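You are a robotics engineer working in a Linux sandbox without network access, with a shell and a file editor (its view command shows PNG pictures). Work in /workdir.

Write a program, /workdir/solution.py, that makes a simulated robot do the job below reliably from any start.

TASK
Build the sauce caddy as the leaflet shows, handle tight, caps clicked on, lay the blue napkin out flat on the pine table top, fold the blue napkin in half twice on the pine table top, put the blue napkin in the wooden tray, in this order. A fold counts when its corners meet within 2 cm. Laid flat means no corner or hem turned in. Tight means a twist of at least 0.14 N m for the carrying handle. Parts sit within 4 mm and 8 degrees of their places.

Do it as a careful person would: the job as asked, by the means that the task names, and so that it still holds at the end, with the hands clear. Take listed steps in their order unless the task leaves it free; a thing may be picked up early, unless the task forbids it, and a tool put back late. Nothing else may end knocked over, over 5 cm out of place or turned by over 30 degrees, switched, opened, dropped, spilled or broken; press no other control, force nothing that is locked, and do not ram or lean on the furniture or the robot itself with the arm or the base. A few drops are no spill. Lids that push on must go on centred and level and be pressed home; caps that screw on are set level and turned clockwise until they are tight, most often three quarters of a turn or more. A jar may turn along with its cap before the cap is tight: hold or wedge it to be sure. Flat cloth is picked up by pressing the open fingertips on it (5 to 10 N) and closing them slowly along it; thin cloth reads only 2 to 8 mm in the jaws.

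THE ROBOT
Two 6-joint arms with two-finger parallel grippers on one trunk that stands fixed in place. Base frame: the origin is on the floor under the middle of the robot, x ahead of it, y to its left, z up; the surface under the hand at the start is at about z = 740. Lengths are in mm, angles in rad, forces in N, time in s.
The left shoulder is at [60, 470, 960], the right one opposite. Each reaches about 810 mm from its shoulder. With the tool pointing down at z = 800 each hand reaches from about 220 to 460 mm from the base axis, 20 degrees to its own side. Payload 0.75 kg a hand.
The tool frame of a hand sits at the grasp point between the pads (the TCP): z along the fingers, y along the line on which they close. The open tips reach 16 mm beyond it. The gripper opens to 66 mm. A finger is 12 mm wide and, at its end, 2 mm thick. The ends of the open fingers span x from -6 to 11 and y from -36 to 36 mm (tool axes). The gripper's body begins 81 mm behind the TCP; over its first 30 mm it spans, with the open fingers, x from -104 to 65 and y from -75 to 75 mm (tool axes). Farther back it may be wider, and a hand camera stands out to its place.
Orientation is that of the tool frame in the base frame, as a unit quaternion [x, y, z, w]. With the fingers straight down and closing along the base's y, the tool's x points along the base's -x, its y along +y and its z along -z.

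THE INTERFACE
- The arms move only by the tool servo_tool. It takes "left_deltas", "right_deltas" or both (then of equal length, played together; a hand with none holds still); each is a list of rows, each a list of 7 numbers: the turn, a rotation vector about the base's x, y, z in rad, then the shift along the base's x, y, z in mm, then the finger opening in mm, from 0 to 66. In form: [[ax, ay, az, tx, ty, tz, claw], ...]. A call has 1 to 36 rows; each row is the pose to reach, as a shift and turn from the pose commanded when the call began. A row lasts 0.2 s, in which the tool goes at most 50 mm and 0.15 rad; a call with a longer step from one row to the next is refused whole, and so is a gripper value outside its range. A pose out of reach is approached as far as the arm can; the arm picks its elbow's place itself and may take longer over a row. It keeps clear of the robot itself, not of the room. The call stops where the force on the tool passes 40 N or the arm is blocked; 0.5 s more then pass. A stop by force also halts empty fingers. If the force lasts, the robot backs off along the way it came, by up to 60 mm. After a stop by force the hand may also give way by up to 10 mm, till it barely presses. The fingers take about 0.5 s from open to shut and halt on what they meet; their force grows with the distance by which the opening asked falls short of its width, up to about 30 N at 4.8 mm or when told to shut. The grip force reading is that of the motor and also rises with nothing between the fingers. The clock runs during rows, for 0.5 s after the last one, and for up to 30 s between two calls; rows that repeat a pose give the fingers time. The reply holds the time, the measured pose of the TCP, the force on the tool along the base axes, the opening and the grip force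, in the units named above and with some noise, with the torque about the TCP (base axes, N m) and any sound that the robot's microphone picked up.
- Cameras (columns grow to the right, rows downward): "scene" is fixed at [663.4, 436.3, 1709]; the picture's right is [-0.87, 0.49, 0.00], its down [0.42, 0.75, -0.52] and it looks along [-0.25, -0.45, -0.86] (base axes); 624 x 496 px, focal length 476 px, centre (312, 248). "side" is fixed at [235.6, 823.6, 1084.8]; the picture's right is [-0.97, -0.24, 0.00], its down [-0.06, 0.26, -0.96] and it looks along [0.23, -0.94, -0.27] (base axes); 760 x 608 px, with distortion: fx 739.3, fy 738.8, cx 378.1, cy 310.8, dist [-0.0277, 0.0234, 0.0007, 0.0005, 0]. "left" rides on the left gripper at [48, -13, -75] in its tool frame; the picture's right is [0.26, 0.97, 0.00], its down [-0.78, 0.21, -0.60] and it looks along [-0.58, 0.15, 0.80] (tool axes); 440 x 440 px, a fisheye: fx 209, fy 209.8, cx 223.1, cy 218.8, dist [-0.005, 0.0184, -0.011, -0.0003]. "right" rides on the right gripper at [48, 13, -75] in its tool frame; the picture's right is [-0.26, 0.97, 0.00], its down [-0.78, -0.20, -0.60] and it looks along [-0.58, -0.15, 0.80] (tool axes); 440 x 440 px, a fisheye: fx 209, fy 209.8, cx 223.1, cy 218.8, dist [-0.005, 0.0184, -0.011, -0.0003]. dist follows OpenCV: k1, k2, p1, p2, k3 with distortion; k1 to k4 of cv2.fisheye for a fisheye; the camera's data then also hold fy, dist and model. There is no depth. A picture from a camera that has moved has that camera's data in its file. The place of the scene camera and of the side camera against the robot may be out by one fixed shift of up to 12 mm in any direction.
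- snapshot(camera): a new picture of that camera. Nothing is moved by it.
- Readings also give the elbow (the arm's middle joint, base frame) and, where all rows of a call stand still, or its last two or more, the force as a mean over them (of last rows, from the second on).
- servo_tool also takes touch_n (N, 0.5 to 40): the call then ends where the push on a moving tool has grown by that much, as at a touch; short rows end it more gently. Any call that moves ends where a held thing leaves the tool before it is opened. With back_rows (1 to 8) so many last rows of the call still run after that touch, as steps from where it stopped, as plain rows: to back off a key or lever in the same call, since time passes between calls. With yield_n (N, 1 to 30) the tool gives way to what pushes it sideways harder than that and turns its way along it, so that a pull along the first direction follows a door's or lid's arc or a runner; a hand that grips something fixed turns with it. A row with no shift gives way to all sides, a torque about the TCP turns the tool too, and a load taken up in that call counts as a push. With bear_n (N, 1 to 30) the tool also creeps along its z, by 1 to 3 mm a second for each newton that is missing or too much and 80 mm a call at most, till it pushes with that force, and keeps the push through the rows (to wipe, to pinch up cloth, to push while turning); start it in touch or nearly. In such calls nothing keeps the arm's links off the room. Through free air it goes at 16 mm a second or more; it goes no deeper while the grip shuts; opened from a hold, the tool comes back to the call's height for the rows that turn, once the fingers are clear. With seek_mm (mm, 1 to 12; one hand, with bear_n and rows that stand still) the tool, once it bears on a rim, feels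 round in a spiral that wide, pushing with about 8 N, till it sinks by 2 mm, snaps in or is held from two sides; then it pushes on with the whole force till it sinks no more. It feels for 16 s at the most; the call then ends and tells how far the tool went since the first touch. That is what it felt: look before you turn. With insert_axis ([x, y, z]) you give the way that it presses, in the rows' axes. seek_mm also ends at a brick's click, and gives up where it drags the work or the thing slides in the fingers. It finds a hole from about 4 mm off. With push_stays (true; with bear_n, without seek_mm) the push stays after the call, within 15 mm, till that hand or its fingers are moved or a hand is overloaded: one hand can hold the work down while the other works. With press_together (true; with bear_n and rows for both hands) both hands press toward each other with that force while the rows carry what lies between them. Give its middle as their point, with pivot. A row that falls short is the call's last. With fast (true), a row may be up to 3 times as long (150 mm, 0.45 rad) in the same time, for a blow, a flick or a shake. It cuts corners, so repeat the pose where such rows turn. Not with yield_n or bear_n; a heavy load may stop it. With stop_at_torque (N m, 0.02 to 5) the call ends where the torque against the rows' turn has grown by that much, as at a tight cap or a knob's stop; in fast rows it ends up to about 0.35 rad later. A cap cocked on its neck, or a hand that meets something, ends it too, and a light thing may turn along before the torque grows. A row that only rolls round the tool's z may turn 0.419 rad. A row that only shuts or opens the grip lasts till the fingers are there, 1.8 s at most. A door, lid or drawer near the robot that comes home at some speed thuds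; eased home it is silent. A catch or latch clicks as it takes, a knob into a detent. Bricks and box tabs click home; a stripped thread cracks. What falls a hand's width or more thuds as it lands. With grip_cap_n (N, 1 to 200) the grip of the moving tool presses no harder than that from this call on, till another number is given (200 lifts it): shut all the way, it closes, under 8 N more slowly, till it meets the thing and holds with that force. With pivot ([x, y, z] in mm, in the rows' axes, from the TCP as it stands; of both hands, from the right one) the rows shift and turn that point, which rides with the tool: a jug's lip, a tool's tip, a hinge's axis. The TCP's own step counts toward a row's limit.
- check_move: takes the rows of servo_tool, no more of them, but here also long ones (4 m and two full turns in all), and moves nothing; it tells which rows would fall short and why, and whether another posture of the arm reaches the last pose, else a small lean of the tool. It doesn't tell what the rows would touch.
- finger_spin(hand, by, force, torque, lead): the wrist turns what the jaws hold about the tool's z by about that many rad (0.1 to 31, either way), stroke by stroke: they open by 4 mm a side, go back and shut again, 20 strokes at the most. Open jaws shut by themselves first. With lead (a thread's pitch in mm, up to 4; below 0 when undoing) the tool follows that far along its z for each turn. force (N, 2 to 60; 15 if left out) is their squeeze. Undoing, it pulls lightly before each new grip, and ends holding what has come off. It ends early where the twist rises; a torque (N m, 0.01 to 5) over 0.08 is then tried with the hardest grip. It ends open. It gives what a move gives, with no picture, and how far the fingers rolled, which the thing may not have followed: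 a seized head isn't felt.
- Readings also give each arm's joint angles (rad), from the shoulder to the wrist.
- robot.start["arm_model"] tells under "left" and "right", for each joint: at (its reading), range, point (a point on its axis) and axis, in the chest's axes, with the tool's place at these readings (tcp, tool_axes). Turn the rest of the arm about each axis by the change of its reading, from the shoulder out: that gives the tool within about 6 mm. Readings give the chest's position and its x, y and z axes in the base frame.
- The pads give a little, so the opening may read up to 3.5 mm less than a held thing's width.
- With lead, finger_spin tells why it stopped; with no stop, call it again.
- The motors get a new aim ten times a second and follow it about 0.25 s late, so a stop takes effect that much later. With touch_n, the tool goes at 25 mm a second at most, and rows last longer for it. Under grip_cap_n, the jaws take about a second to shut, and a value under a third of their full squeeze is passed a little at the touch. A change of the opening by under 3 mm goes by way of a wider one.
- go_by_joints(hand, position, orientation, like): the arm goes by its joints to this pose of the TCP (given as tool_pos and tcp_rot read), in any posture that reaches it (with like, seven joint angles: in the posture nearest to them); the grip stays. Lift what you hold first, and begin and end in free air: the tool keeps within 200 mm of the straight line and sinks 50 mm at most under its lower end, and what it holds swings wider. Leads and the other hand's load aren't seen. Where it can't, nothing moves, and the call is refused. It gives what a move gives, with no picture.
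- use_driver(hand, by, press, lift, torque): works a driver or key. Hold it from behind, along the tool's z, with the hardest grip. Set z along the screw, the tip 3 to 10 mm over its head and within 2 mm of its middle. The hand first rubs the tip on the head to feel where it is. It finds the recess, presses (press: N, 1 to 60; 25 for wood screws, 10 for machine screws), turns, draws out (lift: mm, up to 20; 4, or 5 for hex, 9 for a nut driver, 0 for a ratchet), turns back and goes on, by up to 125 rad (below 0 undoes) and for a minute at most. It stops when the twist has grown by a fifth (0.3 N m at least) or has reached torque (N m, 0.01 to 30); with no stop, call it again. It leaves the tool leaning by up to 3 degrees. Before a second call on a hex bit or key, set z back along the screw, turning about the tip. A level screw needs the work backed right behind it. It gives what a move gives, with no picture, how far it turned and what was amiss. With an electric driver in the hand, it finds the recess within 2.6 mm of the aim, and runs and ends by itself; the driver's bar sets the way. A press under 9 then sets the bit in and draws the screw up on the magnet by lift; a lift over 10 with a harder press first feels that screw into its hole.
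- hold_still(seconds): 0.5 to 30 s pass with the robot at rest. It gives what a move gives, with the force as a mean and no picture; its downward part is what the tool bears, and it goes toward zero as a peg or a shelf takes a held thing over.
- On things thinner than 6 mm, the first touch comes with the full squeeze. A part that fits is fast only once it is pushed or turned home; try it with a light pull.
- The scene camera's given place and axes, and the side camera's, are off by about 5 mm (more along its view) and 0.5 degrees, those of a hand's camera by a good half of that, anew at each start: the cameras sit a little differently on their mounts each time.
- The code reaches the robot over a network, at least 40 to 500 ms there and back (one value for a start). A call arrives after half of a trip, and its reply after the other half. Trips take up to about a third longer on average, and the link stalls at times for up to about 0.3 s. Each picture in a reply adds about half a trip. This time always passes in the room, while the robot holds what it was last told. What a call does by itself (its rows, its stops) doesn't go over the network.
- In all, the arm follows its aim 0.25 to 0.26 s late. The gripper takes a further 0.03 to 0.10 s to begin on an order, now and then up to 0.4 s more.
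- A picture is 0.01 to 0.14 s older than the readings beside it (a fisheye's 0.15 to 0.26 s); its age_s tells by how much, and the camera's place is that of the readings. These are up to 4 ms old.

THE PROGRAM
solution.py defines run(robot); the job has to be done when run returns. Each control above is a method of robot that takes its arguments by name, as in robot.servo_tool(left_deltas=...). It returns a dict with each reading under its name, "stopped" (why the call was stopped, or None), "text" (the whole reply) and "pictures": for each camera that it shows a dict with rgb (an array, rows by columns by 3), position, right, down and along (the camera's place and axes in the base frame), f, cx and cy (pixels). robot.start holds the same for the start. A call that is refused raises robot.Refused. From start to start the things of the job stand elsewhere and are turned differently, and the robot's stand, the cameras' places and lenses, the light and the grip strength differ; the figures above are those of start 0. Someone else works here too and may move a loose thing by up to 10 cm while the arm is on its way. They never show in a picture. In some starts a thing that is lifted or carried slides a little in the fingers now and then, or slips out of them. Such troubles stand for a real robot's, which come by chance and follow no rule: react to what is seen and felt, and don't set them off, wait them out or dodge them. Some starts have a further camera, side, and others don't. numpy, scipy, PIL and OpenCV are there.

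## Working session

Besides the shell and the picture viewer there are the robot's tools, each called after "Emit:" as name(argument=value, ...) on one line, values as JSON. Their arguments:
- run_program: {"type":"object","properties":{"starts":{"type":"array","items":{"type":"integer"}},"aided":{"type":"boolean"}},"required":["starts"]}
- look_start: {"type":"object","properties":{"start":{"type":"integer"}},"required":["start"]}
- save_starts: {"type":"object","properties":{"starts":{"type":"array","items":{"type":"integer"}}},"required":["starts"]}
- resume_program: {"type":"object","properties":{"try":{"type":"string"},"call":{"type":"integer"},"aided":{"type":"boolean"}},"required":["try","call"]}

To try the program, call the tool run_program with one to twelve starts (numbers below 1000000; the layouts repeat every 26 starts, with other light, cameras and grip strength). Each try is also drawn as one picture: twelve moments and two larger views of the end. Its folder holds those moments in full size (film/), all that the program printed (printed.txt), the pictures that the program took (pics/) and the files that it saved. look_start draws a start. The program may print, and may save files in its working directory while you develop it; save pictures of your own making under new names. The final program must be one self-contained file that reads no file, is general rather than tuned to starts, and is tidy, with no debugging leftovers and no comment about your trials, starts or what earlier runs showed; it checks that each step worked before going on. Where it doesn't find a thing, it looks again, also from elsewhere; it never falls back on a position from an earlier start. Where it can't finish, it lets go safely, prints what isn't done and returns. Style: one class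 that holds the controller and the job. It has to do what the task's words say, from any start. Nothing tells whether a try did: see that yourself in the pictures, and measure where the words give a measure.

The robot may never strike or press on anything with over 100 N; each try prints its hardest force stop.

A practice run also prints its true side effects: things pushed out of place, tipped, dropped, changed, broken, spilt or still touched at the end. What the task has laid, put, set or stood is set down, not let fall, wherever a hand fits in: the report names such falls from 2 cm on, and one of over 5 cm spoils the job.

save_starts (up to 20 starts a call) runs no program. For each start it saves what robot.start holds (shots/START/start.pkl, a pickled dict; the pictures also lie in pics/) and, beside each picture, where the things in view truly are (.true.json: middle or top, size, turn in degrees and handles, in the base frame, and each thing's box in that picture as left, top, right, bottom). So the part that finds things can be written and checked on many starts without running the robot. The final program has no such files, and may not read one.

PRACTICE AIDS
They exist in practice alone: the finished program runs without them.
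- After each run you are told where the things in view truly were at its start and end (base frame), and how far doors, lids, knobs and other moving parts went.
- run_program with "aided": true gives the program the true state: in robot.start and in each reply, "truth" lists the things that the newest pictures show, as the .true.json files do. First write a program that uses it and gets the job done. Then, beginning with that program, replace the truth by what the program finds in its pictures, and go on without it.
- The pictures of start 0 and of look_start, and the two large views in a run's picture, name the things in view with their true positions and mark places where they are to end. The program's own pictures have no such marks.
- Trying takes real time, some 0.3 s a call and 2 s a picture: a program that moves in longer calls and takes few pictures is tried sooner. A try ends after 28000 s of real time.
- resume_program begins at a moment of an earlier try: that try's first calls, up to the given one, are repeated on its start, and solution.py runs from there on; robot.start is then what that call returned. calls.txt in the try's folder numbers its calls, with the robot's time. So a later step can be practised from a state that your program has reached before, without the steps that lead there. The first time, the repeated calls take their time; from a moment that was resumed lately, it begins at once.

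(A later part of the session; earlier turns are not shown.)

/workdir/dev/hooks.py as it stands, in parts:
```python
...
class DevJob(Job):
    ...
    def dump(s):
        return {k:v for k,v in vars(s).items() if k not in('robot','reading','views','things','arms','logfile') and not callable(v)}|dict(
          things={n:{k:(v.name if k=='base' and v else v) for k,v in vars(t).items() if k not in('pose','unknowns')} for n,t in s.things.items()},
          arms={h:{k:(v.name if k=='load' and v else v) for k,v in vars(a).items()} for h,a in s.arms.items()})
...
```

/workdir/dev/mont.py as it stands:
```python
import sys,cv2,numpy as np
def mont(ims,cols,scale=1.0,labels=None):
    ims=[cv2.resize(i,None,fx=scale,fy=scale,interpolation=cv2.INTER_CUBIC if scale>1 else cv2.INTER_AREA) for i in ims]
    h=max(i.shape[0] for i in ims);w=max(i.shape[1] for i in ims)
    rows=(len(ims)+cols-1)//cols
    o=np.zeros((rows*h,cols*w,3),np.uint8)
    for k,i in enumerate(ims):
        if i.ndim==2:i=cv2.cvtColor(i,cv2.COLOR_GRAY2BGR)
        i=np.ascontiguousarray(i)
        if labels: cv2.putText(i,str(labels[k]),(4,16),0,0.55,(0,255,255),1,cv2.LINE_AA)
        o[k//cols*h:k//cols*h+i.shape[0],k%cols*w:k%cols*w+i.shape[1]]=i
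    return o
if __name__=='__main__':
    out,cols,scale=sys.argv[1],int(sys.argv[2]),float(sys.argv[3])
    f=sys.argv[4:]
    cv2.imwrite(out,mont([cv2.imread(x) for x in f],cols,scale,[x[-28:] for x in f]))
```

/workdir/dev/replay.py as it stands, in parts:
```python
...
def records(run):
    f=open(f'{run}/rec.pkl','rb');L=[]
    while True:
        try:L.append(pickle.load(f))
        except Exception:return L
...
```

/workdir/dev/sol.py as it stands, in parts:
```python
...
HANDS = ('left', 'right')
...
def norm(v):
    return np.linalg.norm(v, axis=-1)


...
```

```bash
cd /workdir/dev; cat > bd.py <<'E'
from replay import *
import re
B=[];G=[]
for d in sorted(glob.glob('/workdir/runs/0[5-8]*_start*')):
    if not os.path.exists(d+'/log.txt'):continue
    has="robot's body" in open(d+'/log.txt').read()
    if not has and d[14:17] not in('088','089','080'):continue
    for n,(c,k,r) in enumerate(records(d)):
        for h in HANDS:
            if h+'_tool_pos' not in r or c!='servo_tool':continue
            p=np.array(r[h+'_tool_pos']);R=Rotation.from_quat(r[h+'_tcp_rot']).as_matrix()
            bad=any(l.startswith(h) and "robot's body" in l for l in r['text'].split('\n'))
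            if bad:B.append((d[14:],n,h,p,R,r[h+'_elbow']))
            elif p[0]<290 and p[2]<850:G.append((d[14:],n,h,p,R,r[h+'_elbow']))
pickle.dump((B,G),open('bd.pkl','wb'))
last=None
for d,n,h,p,R,e in B:
    if last is None or norm(p-last)>10:print(d,n,h,p.round(),'x',R[:,0].round(2),'z',R[:,2].round(2),'el',np.round(e))
    last=p
print(len(G))
for d,n,h,p,R,e in sorted(G,key=lambda g:g[3][0])[:90:3]:print('ok',d,n,h,p.round(),'x',R[:,0].round(2),'z',R[:,2].round(2))
E
python3 bd.py
```

```text
053_start138 198 left [ 270. -194.  788.] x [-0.3   0.71 -0.63] z [ 0.29 -0.56 -0.77] el [ 136.  187. 1053.]
056_start190 160 left [ 280. -141.  772.] x [-0.56  0.55 -0.62] z [ 0.51 -0.36 -0.78] el [ 121.  188. 1068.]
056_start268 233 left [ 273. -200.  766.] x [-0.26  0.74 -0.62] z [ 0.27 -0.56 -0.78] el [ 143.  187. 1028.]
056_start294 373 left [ 273. -177.  788.] x [-0.47  0.6  -0.65] z [ 0.43 -0.49 -0.76] el [ 125.  186. 1062.]
056_start294 431 left [ 271. -192.  768.] x [-0.24  0.73 -0.64] z [ 0.23 -0.6  -0.77] el [ 142.  190. 1046.]
058_start112 156 right [251. -69. 767.] x [ 0.25 -0.97  0.03] z [ 0.06 -0.02 -1.  ] el [ 148. -266. 1171.]
058_start216 220 left [278.  24. 781.] x [-0.49  0.58 -0.66] z [ 0.42 -0.5  -0.75] el [ 136.  277. 1184.]
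058_start216 239 right [255.  22. 754.] x [-0.38 -0.91  0.16] z [ 0.02 -0.18 -0.98] el [ 157. -198. 1069.]
058_start216 246 right [252.  26. 766.] x [-0.39 -0.91  0.16] z [ 0.07 -0.21 -0.98] el [ 151. -198. 1069.]
058_start216 267 right [249.  33. 777.] x [-0.39 -0.91  0.15] z [ 0.1  -0.21 -0.97] el [ 146. -193. 1069.]
058_start242 387 left [286.  33. 773.] x [-0.41  0.45 -0.79] z [ 0.54 -0.59 -0.61] el [ 139.  262. 1170.]
058_start268 213 left [279.  28. 778.] x [-0.5   0.56 -0.66] z [ 0.44 -0.49 -0.75] el [ 136.  272. 1184.]
058_start268 232 right [234. -79. 763.] x [ 0.6  -0.76 -0.26] z [-0.13  0.23 -0.96] el [ 164. -293. 1184.]
058_start34 366 left [243.  81. 776.] x [ 0.25  0.93 -0.27] z [ 0.01 -0.28 -0.96] el [ 150.  303. 1201.]
058_start34 389 left [239.  78. 779.] x [ 0.26  0.93 -0.27] z [ 0.05 -0.29 -0.96] el [ 142.  305. 1205.]
061_start216 27 left [289.  80. 780.] x [0.38 0.91 0.2 ] z [ 0.45  0.01 -0.89] el [ 131.  267. 1181.]
063_start216 103 right [ 251. -146.  775.] x [ 0.08 -0.78 -0.62] z [-0.03  0.62 -0.79] el [ 181. -350. 1210.]
063_start216 119 right [ 247. -113.  782.] x [ 0.08 -0.79 -0.61] z [-0.03  0.61 -0.79] el [ 172. -335. 1210.]
063_start216 126 left [249. -18. 766.] x [ 0.04  0.88 -0.48] z [-0.01 -0.48 -0.88] el [ 159.  260. 1160.]
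063_start216 126 right [ 246. -109.  766.] x [ 0.08 -0.78 -0.62] z [-0.04  0.62 -0.78] el [ 180. -323. 1196.]
063_start216 133 left [240.  38. 770.] x [ 0.03  0.96 -0.28] z [ 0.01 -0.28 -0.96] el [ 149.  278. 1183.]
063_start216 134 right [ 234. -153.  789.] x [ 0.07 -0.79 -0.61] z [-0.04  0.61 -0.79] el [ 166. -358. 1223.]
063_start216 148 left [231.  12. 778.] x [ 0.27  0.85 -0.46] z [-0.12 -0.44 -0.89] el [ 163.  282. 1178.]
063_start216 149 right [ 227. -142.  782.] x [ 0.28 -0.74 -0.61] z [-0.19  0.58 -0.79] el [ 178. -345. 1213.]
063_start216 156 left [232.  12. 776.] x [ 0.28  0.84 -0.46] z [-0.1  -0.45 -0.89] el [ 160.  280. 1176.]
063_start216 156 right [ 229. -142.  763.] x [ 0.28 -0.74 -0.61] z [-0.17  0.59 -0.79] el [ 191. -335. 1201.]
079_start86 197 left [248. 125. 772.] x [-0.07  0.95  0.31] z [ 0.02  0.31 -0.95] el [ 156.  266. 1166.]
080_start242 242 right [ 274. -111.  780.] x [-0.42 -0.67 -0.62] z [ 0.36  0.5  -0.79] el [ 144. -317. 1212.]
080_start34 236 left [250. 116. 773.] x [-0.09  0.95  0.31] z [ 0.01  0.31 -0.95] el [ 154.  257. 1161.]
088_start112 240 left [227.  75. 798.] x [-0.82  0.58  0.  ] z [ 0.01  0.02 -1.  ] el [ 137.  283. 1187.]
088_start138 242 left [232.  63. 790.] x [-0.8  0.6 -0. ] z [ 0.02  0.02 -1.  ] el [ 142.  274. 1182.]
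088_start216 247 left [234.  80. 796.] x [-0.72  0.7   0.  ] z [ 0.02  0.02 -1.  ] el [ 138.  288. 1191.]
088_start8 246 left [233.  90. 799.] x [-0.74  0.67 -0.01] z [ 0.02  0.02 -1.  ] el [ 138.  294. 1198.]
089_start112 280 left [232.  60. 790.] x [-0.81  0.59  0.01] z [ 0.01  0.02 -1.  ] el [ 139.  275. 1174.]
089_start138 198 left [233. 148. 798.] x [-0.72  0.69  0.01] z [ 0.01  0.02 -1.  ] el [ 134.  323. 1219.]
089_start190 255 left [236. 133. 793.] x [-0.69  0.72  0.01] z [ 0.01  0.03 -1.  ] el [ 138.  316. 1210.]
089_start216 205 left [232. 147. 794.] x [-0.77  0.64  0.01] z [ 0.01  0.02 -1.  ] el [ 137.  320. 1218.]
089_start242 202 right [236. 125. 796.] x [-0.75 -0.58 -0.32] z [ 0.3   0.15 -0.94] el [ 117. -187. 1062.]
089_start242 210 right [239. 118. 783.] x [-0.74 -0.59 -0.31] z [ 0.3   0.11 -0.95] el [ 119. -188. 1057.]
089_start242 221 right [242. 113. 794.] x [-0.75 -0.58 -0.33] z [ 0.3   0.15 -0.94] el [ 124. -194. 1074.]
089_start242 225 right [244. 107. 780.] x [-0.75 -0.59 -0.3 ] z [ 0.31  0.1  -0.95] el [ 121. -189. 1068.]
089_start242 232 right [241. 111. 797.] x [-0.74 -0.59 -0.31] z [ 0.3   0.12 -0.95] el [ 121. -192. 1074.]
089_start294 252 left [ 240. -142.  802.] x [-0.63  0.61 -0.48] z [ 0.37 -0.31 -0.88] el [ 112.  196. 1082.]
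089_start294 261 left [ 243. -126.  798.] x [-0.63  0.62 -0.47] z [ 0.4  -0.26 -0.88] el [ 109.  195. 1089.]
089_start294 272 left [ 233. -134.  814.] x [-0.62  0.61 -0.5 ] z [ 0.39 -0.31 -0.87] el [ 109.  205. 1100.]
089_start294 281 left [ 232. -131.  821.] x [-0.62  0.61 -0.49] z [ 0.39 -0.31 -0.87] el [ 109.  204. 1105.]
089_start34 187 left [226. 124. 765.] x [ 0.57  0.81 -0.14] z [-0.09 -0.1  -0.99] el [ 153.  302. 1201.]
089_start34 196 left [212. 140. 843.] x [-0.71  0.7   0.01] z [ 0.01  0.02 -1.  ] el [ 115.  346. 1235.]
089_start34 196 right [ 223. -209.  826.] x [-0.64 -0.77  0.  ] z [ 0.03 -0.03 -1.  ] el [ 114. -376. 1248.]
089_start34 245 left [238.  65. 797.] x [-0.53  0.85  0.01] z [ 0.02  0.02 -1.  ] el [ 144.  279. 1181.]
089_start8 226 right [ 237. -193.  798.] x [-0.65 -0.76  0.01] z [ 0.02 -0.03 -1.  ] el [ 136. -349. 1232.]
089_start8 278 left [207.  60. 848.] x [-0.79  0.61 -0.  ] z [ 0.02  0.02 -1.  ] el [ 119.  296. 1204.]
089_start86 194 left [230. 158. 804.] x [-0.68  0.73  0.01] z [ 0.01  0.02 -1.  ] el [ 133.  333. 1225.]
089_start86 194 right [ 232. -190.  807.] x [-0.65 -0.76  0.  ] z [ 0.03 -0.03 -1.  ] el [ 130. -353. 1235.]
089_start86 243 left [226.  59. 809.] x [-0.77  0.64  0.01] z [ 0.01  0.03 -1.  ] el [ 138.  280. 1187.]
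1479
ok 063_start216 150 right [ 227. -141.  763.] x [ 0.28 -0.74 -0.61] z [-0.19  0.58 -0.79]
ok 063_start216 145 right [ 228. -144.  796.] x [ 0.27 -0.74 -0.61] z [-0.19  0.58 -0.79]
ok 063_start216 154 right [ 230. -142.  762.] x [ 0.28 -0.74 -0.61] z [-0.17  0.59 -0.79]
ok 063_start216 149 left [231.  13. 778.] x [ 0.27  0.85 -0.46] z [-0.12 -0.44 -0.89]
ok 063_start216 145 left [233.  13. 801.] x [ 0.25  0.85 -0.46] z [-0.13 -0.44 -0.89]
ok 089_start294 280 left [ 233. -133.  826.] x [-0.62  0.61 -0.5 ] z [ 0.39 -0.32 -0.86]
ok 089_start294 270 left [ 234. -130.  823.] x [-0.62  0.62 -0.48] z [ 0.39 -0.29 -0.88]
ok 058_start268 231 right [234. -79. 763.] x [ 0.6  -0.76 -0.26] z [-0.13  0.23 -0.96]
ok 063_start216 130 right [ 235. -148.  798.] x [ 0.07 -0.79 -0.61] z [-0.03  0.6  -0.8 ]
ok 089_start242 201 right [235. 126. 802.] x [-0.75 -0.58 -0.33] z [ 0.3   0.15 -0.94]
ok 089_start242 203 right [235. 126. 776.] x [-0.75 -0.58 -0.32] z [ 0.29  0.15 -0.94]
ok 063_start216 138 right [ 236. -154.  780.] x [ 0.05 -0.79 -0.62] z [-0.02  0.62 -0.79]
ok 089_start242 205 right [236. 127. 776.] x [-0.73 -0.59 -0.33] z [ 0.31  0.14 -0.94]
ok 063_start216 153 left [237.  13. 763.] x [ 0.26  0.85 -0.46] z [-0.1  -0.45 -0.89]
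ok 063_start216 143 right [ 238. -155.  831.] x [ 0.09 -0.79 -0.61] z [ 0.    0.61 -0.79]
ok 089_start8 226 left [238. 160. 791.] x [-0.68  0.73  0.  ] z [ 0.01  0.01 -1.  ]
ok 063_start216 139 left [238.  40. 778.] x [ 0.04  0.96 -0.27] z [-0.   -0.27 -0.96]
ok 058_start34 400 left [239.  73. 803.] x [ 0.26  0.93 -0.28] z [ 0.05 -0.3  -0.95]
ok 063_start216 138 left [239.  39. 765.] x [ 0.03  0.96 -0.28] z [ 0.   -0.28 -0.96]
ok 063_start216 135 left [240.  37. 765.] x [ 0.04  0.96 -0.28] z [ 0.   -0.28 -0.96]
ok 089_start242 206 right [240. 117. 776.] x [-0.73 -0.62 -0.28] z [ 0.37 -0.01 -0.93]
ok 089_start294 254 left [ 240. -144.  796.] x [-0.62  0.61 -0.49] z [ 0.37 -0.32 -0.87]
ok 089_start86 185 right [ 241. -173.  764.] x [ 0.64 -0.77  0.04] z [ 0.01 -0.04 -1.  ]
ok 089_start294 255 left [ 241. -143.  796.] x [-0.62  0.62 -0.49] z [ 0.39 -0.3  -0.87]
ok 058_start34 378 left [242.  80. 764.] x [ 0.22  0.93 -0.28] z [-0.08 -0.27 -0.96]
ok 089_start242 242 right [243. 106. 798.] x [-0.74 -0.6  -0.31] z [ 0.31  0.11 -0.94]
ok 089_start190 255 right [ 243. -202.  788.] x [-0.64 -0.77  0.01] z [ 0.03 -0.03 -1.  ]
ok 058_start34 418 right [244.  65. 796.] x [-0.86 -0.51 -0.03] z [ 0.09 -0.1  -0.99]
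ok 058_start34 414 right [244.  71. 751.] x [-0.86 -0.51 -0.05] z [ 0.08 -0.04 -1.  ]
ok 058_start34 408 right [244.  67. 797.] x [-0.86 -0.52 -0.03] z [ 0.05 -0.04 -1.  ]
```

```bash
cd /workdir; ls -la src; wc -l src/*; ls dev | head -100; ls runs | tail -15
```

```text
total 132
drwxr-xr-x 2 agent agent  4096 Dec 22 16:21 .
drwxr-xr-x 9 agent agent  4096 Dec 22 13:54 ..
-rw-r--r-- 1 agent agent  7790 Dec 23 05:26 10_geometry.py
-rw-r--r-- 1 agent agent 19816 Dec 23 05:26 20_vision.py
-rw-r--r-- 1 agent agent  7996 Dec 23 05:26 25_cloth.py
-rw-r--r-- 1 agent agent  3306 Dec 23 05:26 30_room.py
-rw-r--r-- 1 agent agent  7710 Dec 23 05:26 50_motion.py
-rw-r--r-- 1 agent agent 15873 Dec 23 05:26 60_seeing.py
-rw-r--r-- 1 agent agent  8059 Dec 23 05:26 70_planning.py
-rw-r--r-- 1 agent agent 18721 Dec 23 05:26 80_caddy.py
-rw-r--r-- 1 agent agent 28582 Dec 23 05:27 85_napkin.py
-rw-r--r-- 1 agent agent    38 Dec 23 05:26 99_run.py
   199 src/10_geometry.py
   391 src/20_vision.py
   180 src/25_cloth.py
    76 src/30_room.py
   154 src/50_motion.py
   287 src/60_seeing.py
   144 src/70_planning.py
   361 src/80_caddy.py
   534 src/85_napkin.py
     3 src/99_run.py
  2329 total
L
__pycache__
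a.py
base0.py
base1.py
bc.py
bd.pkl
bd.py
body
build.py
cal1.pkl
cal1.py
cal2.py
cal3.py
cal4.py
cal5.py
cal6.py
cl
cl2.py
clv.py
cm.py
cu.py
cx.py
cz.py
e.py
e1.py
ed.py
f2.py
fc.py
ff
fl
fr.py
fr2.py
fs.py
fv.py
hl.py
hm.py
hooks.py
hv.py
hw.py
j.py
k.py
keep15.pkl
keys.py
ks.pkl
ks.py
ks2.py
lay.py
lg
m1.py
m2.py
m3.py
m4.py
mont.py
mp.py
nl
o1.txt
o2.txt
ol.py
os_.py
pc.py
plan0.py
pm
pq.py
pt.pkl
pt.py
pv.py
q.py
q2.py
replay.py
rl.py
s1.py
s2.py
sa.py
sag.py
sm.py
smoke.py
sol.py
sp.py
sq.py
src_bak1
src_bak10
src_bak11
src_bak12
src_bak13
src_bak14
src_bak15
src_bak16
src_bak2
src_bak3
src_bak4
src_bak5
src_bak6
src_bak7
src_bak8
src_bak9
st.py
t.py
tm
tr.py
088_start60
088_start8
088_start86
089_start112
089_start138
089_start164
089_start190
089_start216
089_start242
089_start268
089_start294
089_start34
089_start60
089_start8
089_start86
```

```bash
cd /workdir; cat src/25_cloth.py
```

```text
# ---------------------------------------------------------------- the napkin's shape

def cloth_at(views, points):
    """Which points look like cloth in all the views that can tell."""
    cloth = bare = 0
    for view in views:
        pixels = project(view, points)
        weight = sample(view.real, pixels) * view.focal[0] / norm(points - view.pos)
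        cloth += weight * sample(view.maps['cloth'], pixels)
        bare += weight * sample(view.maps['bare'], pixels)
    return cloth > len(views) * bare + .1


def cloth_outline(views, centre, half_x, half_y, step):
    """The largest patch of cloth on a level, as points 1 mm apart that run anticlockwise."""
    points = grid(centre, half_x, half_y, step).reshape(-1, int(2 * half_x / step) + 1, 3)
    mask = cv2.morphologyEx(cloth_at(views, points).astype(np.uint8), cv2.MORPH_OPEN, np.ones((3, 3)))
    contours, _ = cv2.findContours(mask, cv2.RETR_EXTERNAL, cv2.CHAIN_APPROX_NONE)
    contour = max(contours, key=cv2.contourArea, default=None)
    if contour is None or cv2.contourArea(contour) * step ** 2 < 600:
        return None
    edge = gaussian_filter1d(points[contour[::-1, 0, 1], contour[::-1, 0, 0]], 1, axis=0, mode='wrap')
    run = np.cumsum(norm(edge - np.roll(edge, 1, 0)))
    return np.transpose([np.interp(np.arange(run[-1]), run, axis, period=run[-1]) for axis in edge.T])


def area(outline):
    return np.cross(outline, np.roll(outline, -1, 0))[:, 2].sum() / 2


def edge_line(run):
    """A point on the straight line through a run of points, and its direction along the run."""
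    dx, dy, x, y = cv2.fitLine(run[:, :2].astype(np.float32), cv2.DIST_HUBER, 0, .01, .01).ravel()
    direction = np.array([dx, dy, 0.])
    return np.array([x, y, run[0, 2]]), direction * np.sign((run[-1] - run[0]) @ direction)


def crossing(line, other):
    return line[0] + line[1] * (np.cross(other[0] - line[0], other[1])[2]
                                / (np.cross(line[1], other[1])[2] + 1e-9))


def corners_of(outline):
    """The outline's salient corners, anticlockwise."""
    ahead, behind = np.roll(outline, -24, 0) - outline, np.roll(outline, 24, 0) - outline
    angles = (bearing(behind.T) - bearing(ahead.T)) % (2 * np.pi)
    corners = []
    for index in np.flatnonzero((angles < 2.6) & (angles == minimum_filter1d(angles, 41, mode='wrap'))):
        first, second = [edge_line(outline[(index + sign * np.arange(8, 45)) % len(outline)])
                         for sign in (1, -1)]
        pos = crossing(first, second)
        blunt = norm(outline[index] - pos)
        angle = (bearing(second[1]) - bearing(first[1])) % (2 * np.pi)
        corners.append(Record(index=index, pos=pos if blunt < 7 else outline[index], angle=angle,
                              inward=rot_z(angle / 2) @ first[1], blunt=blunt))
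    return corners


def quadrangle(outline):
    """Where the four straight sides that fit an outline meet, anticlockwise."""
    box = cv2.boxPoints(cv2.minAreaRect(outline[:, :2].astype(np.float32)))
    ends = sorted(norm(outline[:, :2] - corner).argmin() for corner in box)
    sides = [edge_line(outline[np.linspace(a, b, 60)[6:-6].astype(int) % len(outline)])
             for a, b in zip(ends, [*ends[1:], ends[0] + len(outline)])]
    return np.array([crossing(sides[k - 1], sides[k]) for k in range(4)])


def cloth_corner(pos, facing, side):
    """A corner whose frame's x points out over its hem, and whose flank is on the left (1) or right (-1)."""
    return Record(name='corner', kind='corner', colour='cloth', side=side, pos=pos, rot=rot_z(bearing(facing)))


def corner_of(corners, hem, flank):
    """The corner between the sides that face these two ways."""
    facings = unit(np.cross(np.roll(corners, -1, 0) - corners, UP))
    k = (facings @ hem).argmax()
    side = int(np.cross(hem, flank)[2])
    return cloth_corner(corners[(k + (side > 0)) % 4], facings[k], side)


def inside(corner, from_hem, from_flank):
    return at_height(corner.pos - corner.rot @ (from_hem, corner.side * from_flank, 0), TABLE)


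def inward_of(corner):
    return unit(inside(corner, 1, 1) - inside(corner, 0, 0))


def sides_of(corners):
    return norm(np.roll(corners, -1, 0) - corners)


def flaw(outline, width, length):
    """By how much an outline misses a rectangle of this size: in a side, a diagonal or a corner."""
    corners = quadrangle(outline)
    diagonals = norm(corners[:2] - corners[2:])
    return max(*abs(np.sort(sides_of(corners)) - (width, width, length, length)),
               abs(diagonals[0] - diagonals[1]) / 2, *chamfers(outline))


def chamfers(outline):
    """How far a four-sided outline falls short of each of its corners."""
    return norm(outline[:, None] - quadrangle(outline)).min(0)


def unevenness(outline):
    """How much of a corner or hem is missing from the outline of the flat napkin."""
    return max(*chamfers(outline), *abs(sides_of(quadrangle(outline)) - FLAT) / 2,
               .85 * (FLAT - area(outline) / FLAT))


def likely_hems(outline, crease):
    """Pairs of corners with a long, straight edge between them, the most like a hem first.

    Edges along the crease, the line by which the cloth was last held, count for less.
    """
    pairs = []
    for a, b in permutations(corners_of(outline), 2):
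        length = norm(b.pos - a.pos)
        run = np.roll(outline, -a.index, 0)[:(b.index - a.index) % len(outline)]
        bulge = (run - a.pos) @ np.cross(unit(b.pos - a.pos), UP)
        score = min(length, 290) / 100 - max(length - 315, 0) / 15 - bulge.max() / 30 + bulge.min() / 80
        for corner in (a, b):
            score -= max(corner.angle - 1.6, .3 * (1.4 - corner.angle), 0) + min(corner.blunt, 10) / 30
        if max(abs(a.pos[0] - crease), abs(b.pos[0] - crease)) < 60:
            score -= 2
        if length > 165 and score > 0:
            pairs.append(Record(score=score, ends=(a, b)))
    return sorted(pairs, key=lambda pair: -pair.score)


def nip_spot(tip, inward, across, depth, width):
    """Where and how to pin the cloth with one finger and sweep its tip up against it with the other."""
    return Record(tip=tip, inward=inward, depth=depth, pos=tip + inward * depth, across=across, width=width,
                  strict=4, anchor=across, dip=P['dip'], roll=P['roll'], spin=0.)


def dip_of(spot, rot):
    """By what angle the tool's outer finger is lower than its inner one."""
    return rot[2, 1] * np.sign(rot[:, 1] @ spot.across)


def corner_spot(corner, other=None):
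    """The nip for a corner, at best nearly square to the hem that leads to another."""
    across = corner.inward
    if other is not None:
        normal = unit(np.cross(UP, other.pos - corner.pos))
        across = unit(across + normal * (normal @ across) * 1.4)
    return nip_spot(corner.pos, corner.inward, across, P['depth'], 30.)


def press_spot(pos):
    """Where to set the shut fingers on the cloth."""
    return Record(pos=pos, across=FAR, width=1., strict=0, anchor=np.zeros(3), dip=0., spin=0.)


def stroke_spot(outline, hem, flank):
    """Where to set the shut fingers behind a corner, though it be turned in, and how far to open them."""
    corner = corner_of(quadrangle(outline), hem, flank)
    depth = np.clip(2 * norm(outline - corner.pos).min() + 12, 34, 64)
    spot = press_spot(corner.pos + inward_of(corner) * depth)
    spot.across, spot.stroke, spot.strict, spot.dip = inward_of(corner), min(depth + 10, OPEN), 4, P['sdip']
    return spot


def fold_spot(corner, bite):
    """The nip that takes all layers of a corner, this far along its diagonal, to turn it over."""
    spot = nip_spot(corner.pos, inward_of(corner), inward_of(corner), (bite - 5) / 2, bite + 5.)
    spot.dip, spot.roll, spot.spin = .02, .001, -corner.side * P['spin']
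    return spot


def bearing_down(force):
    return dict(bear_n=force, insert_axis=[0, 0, -1])


P = dict(depth=12., sdip=-.02, drift=.65, spin=1.45, bite1=28, bite2=35, bite3=45, high=62, iron=0, beyond=22, dip=.03, roll=.006)
```

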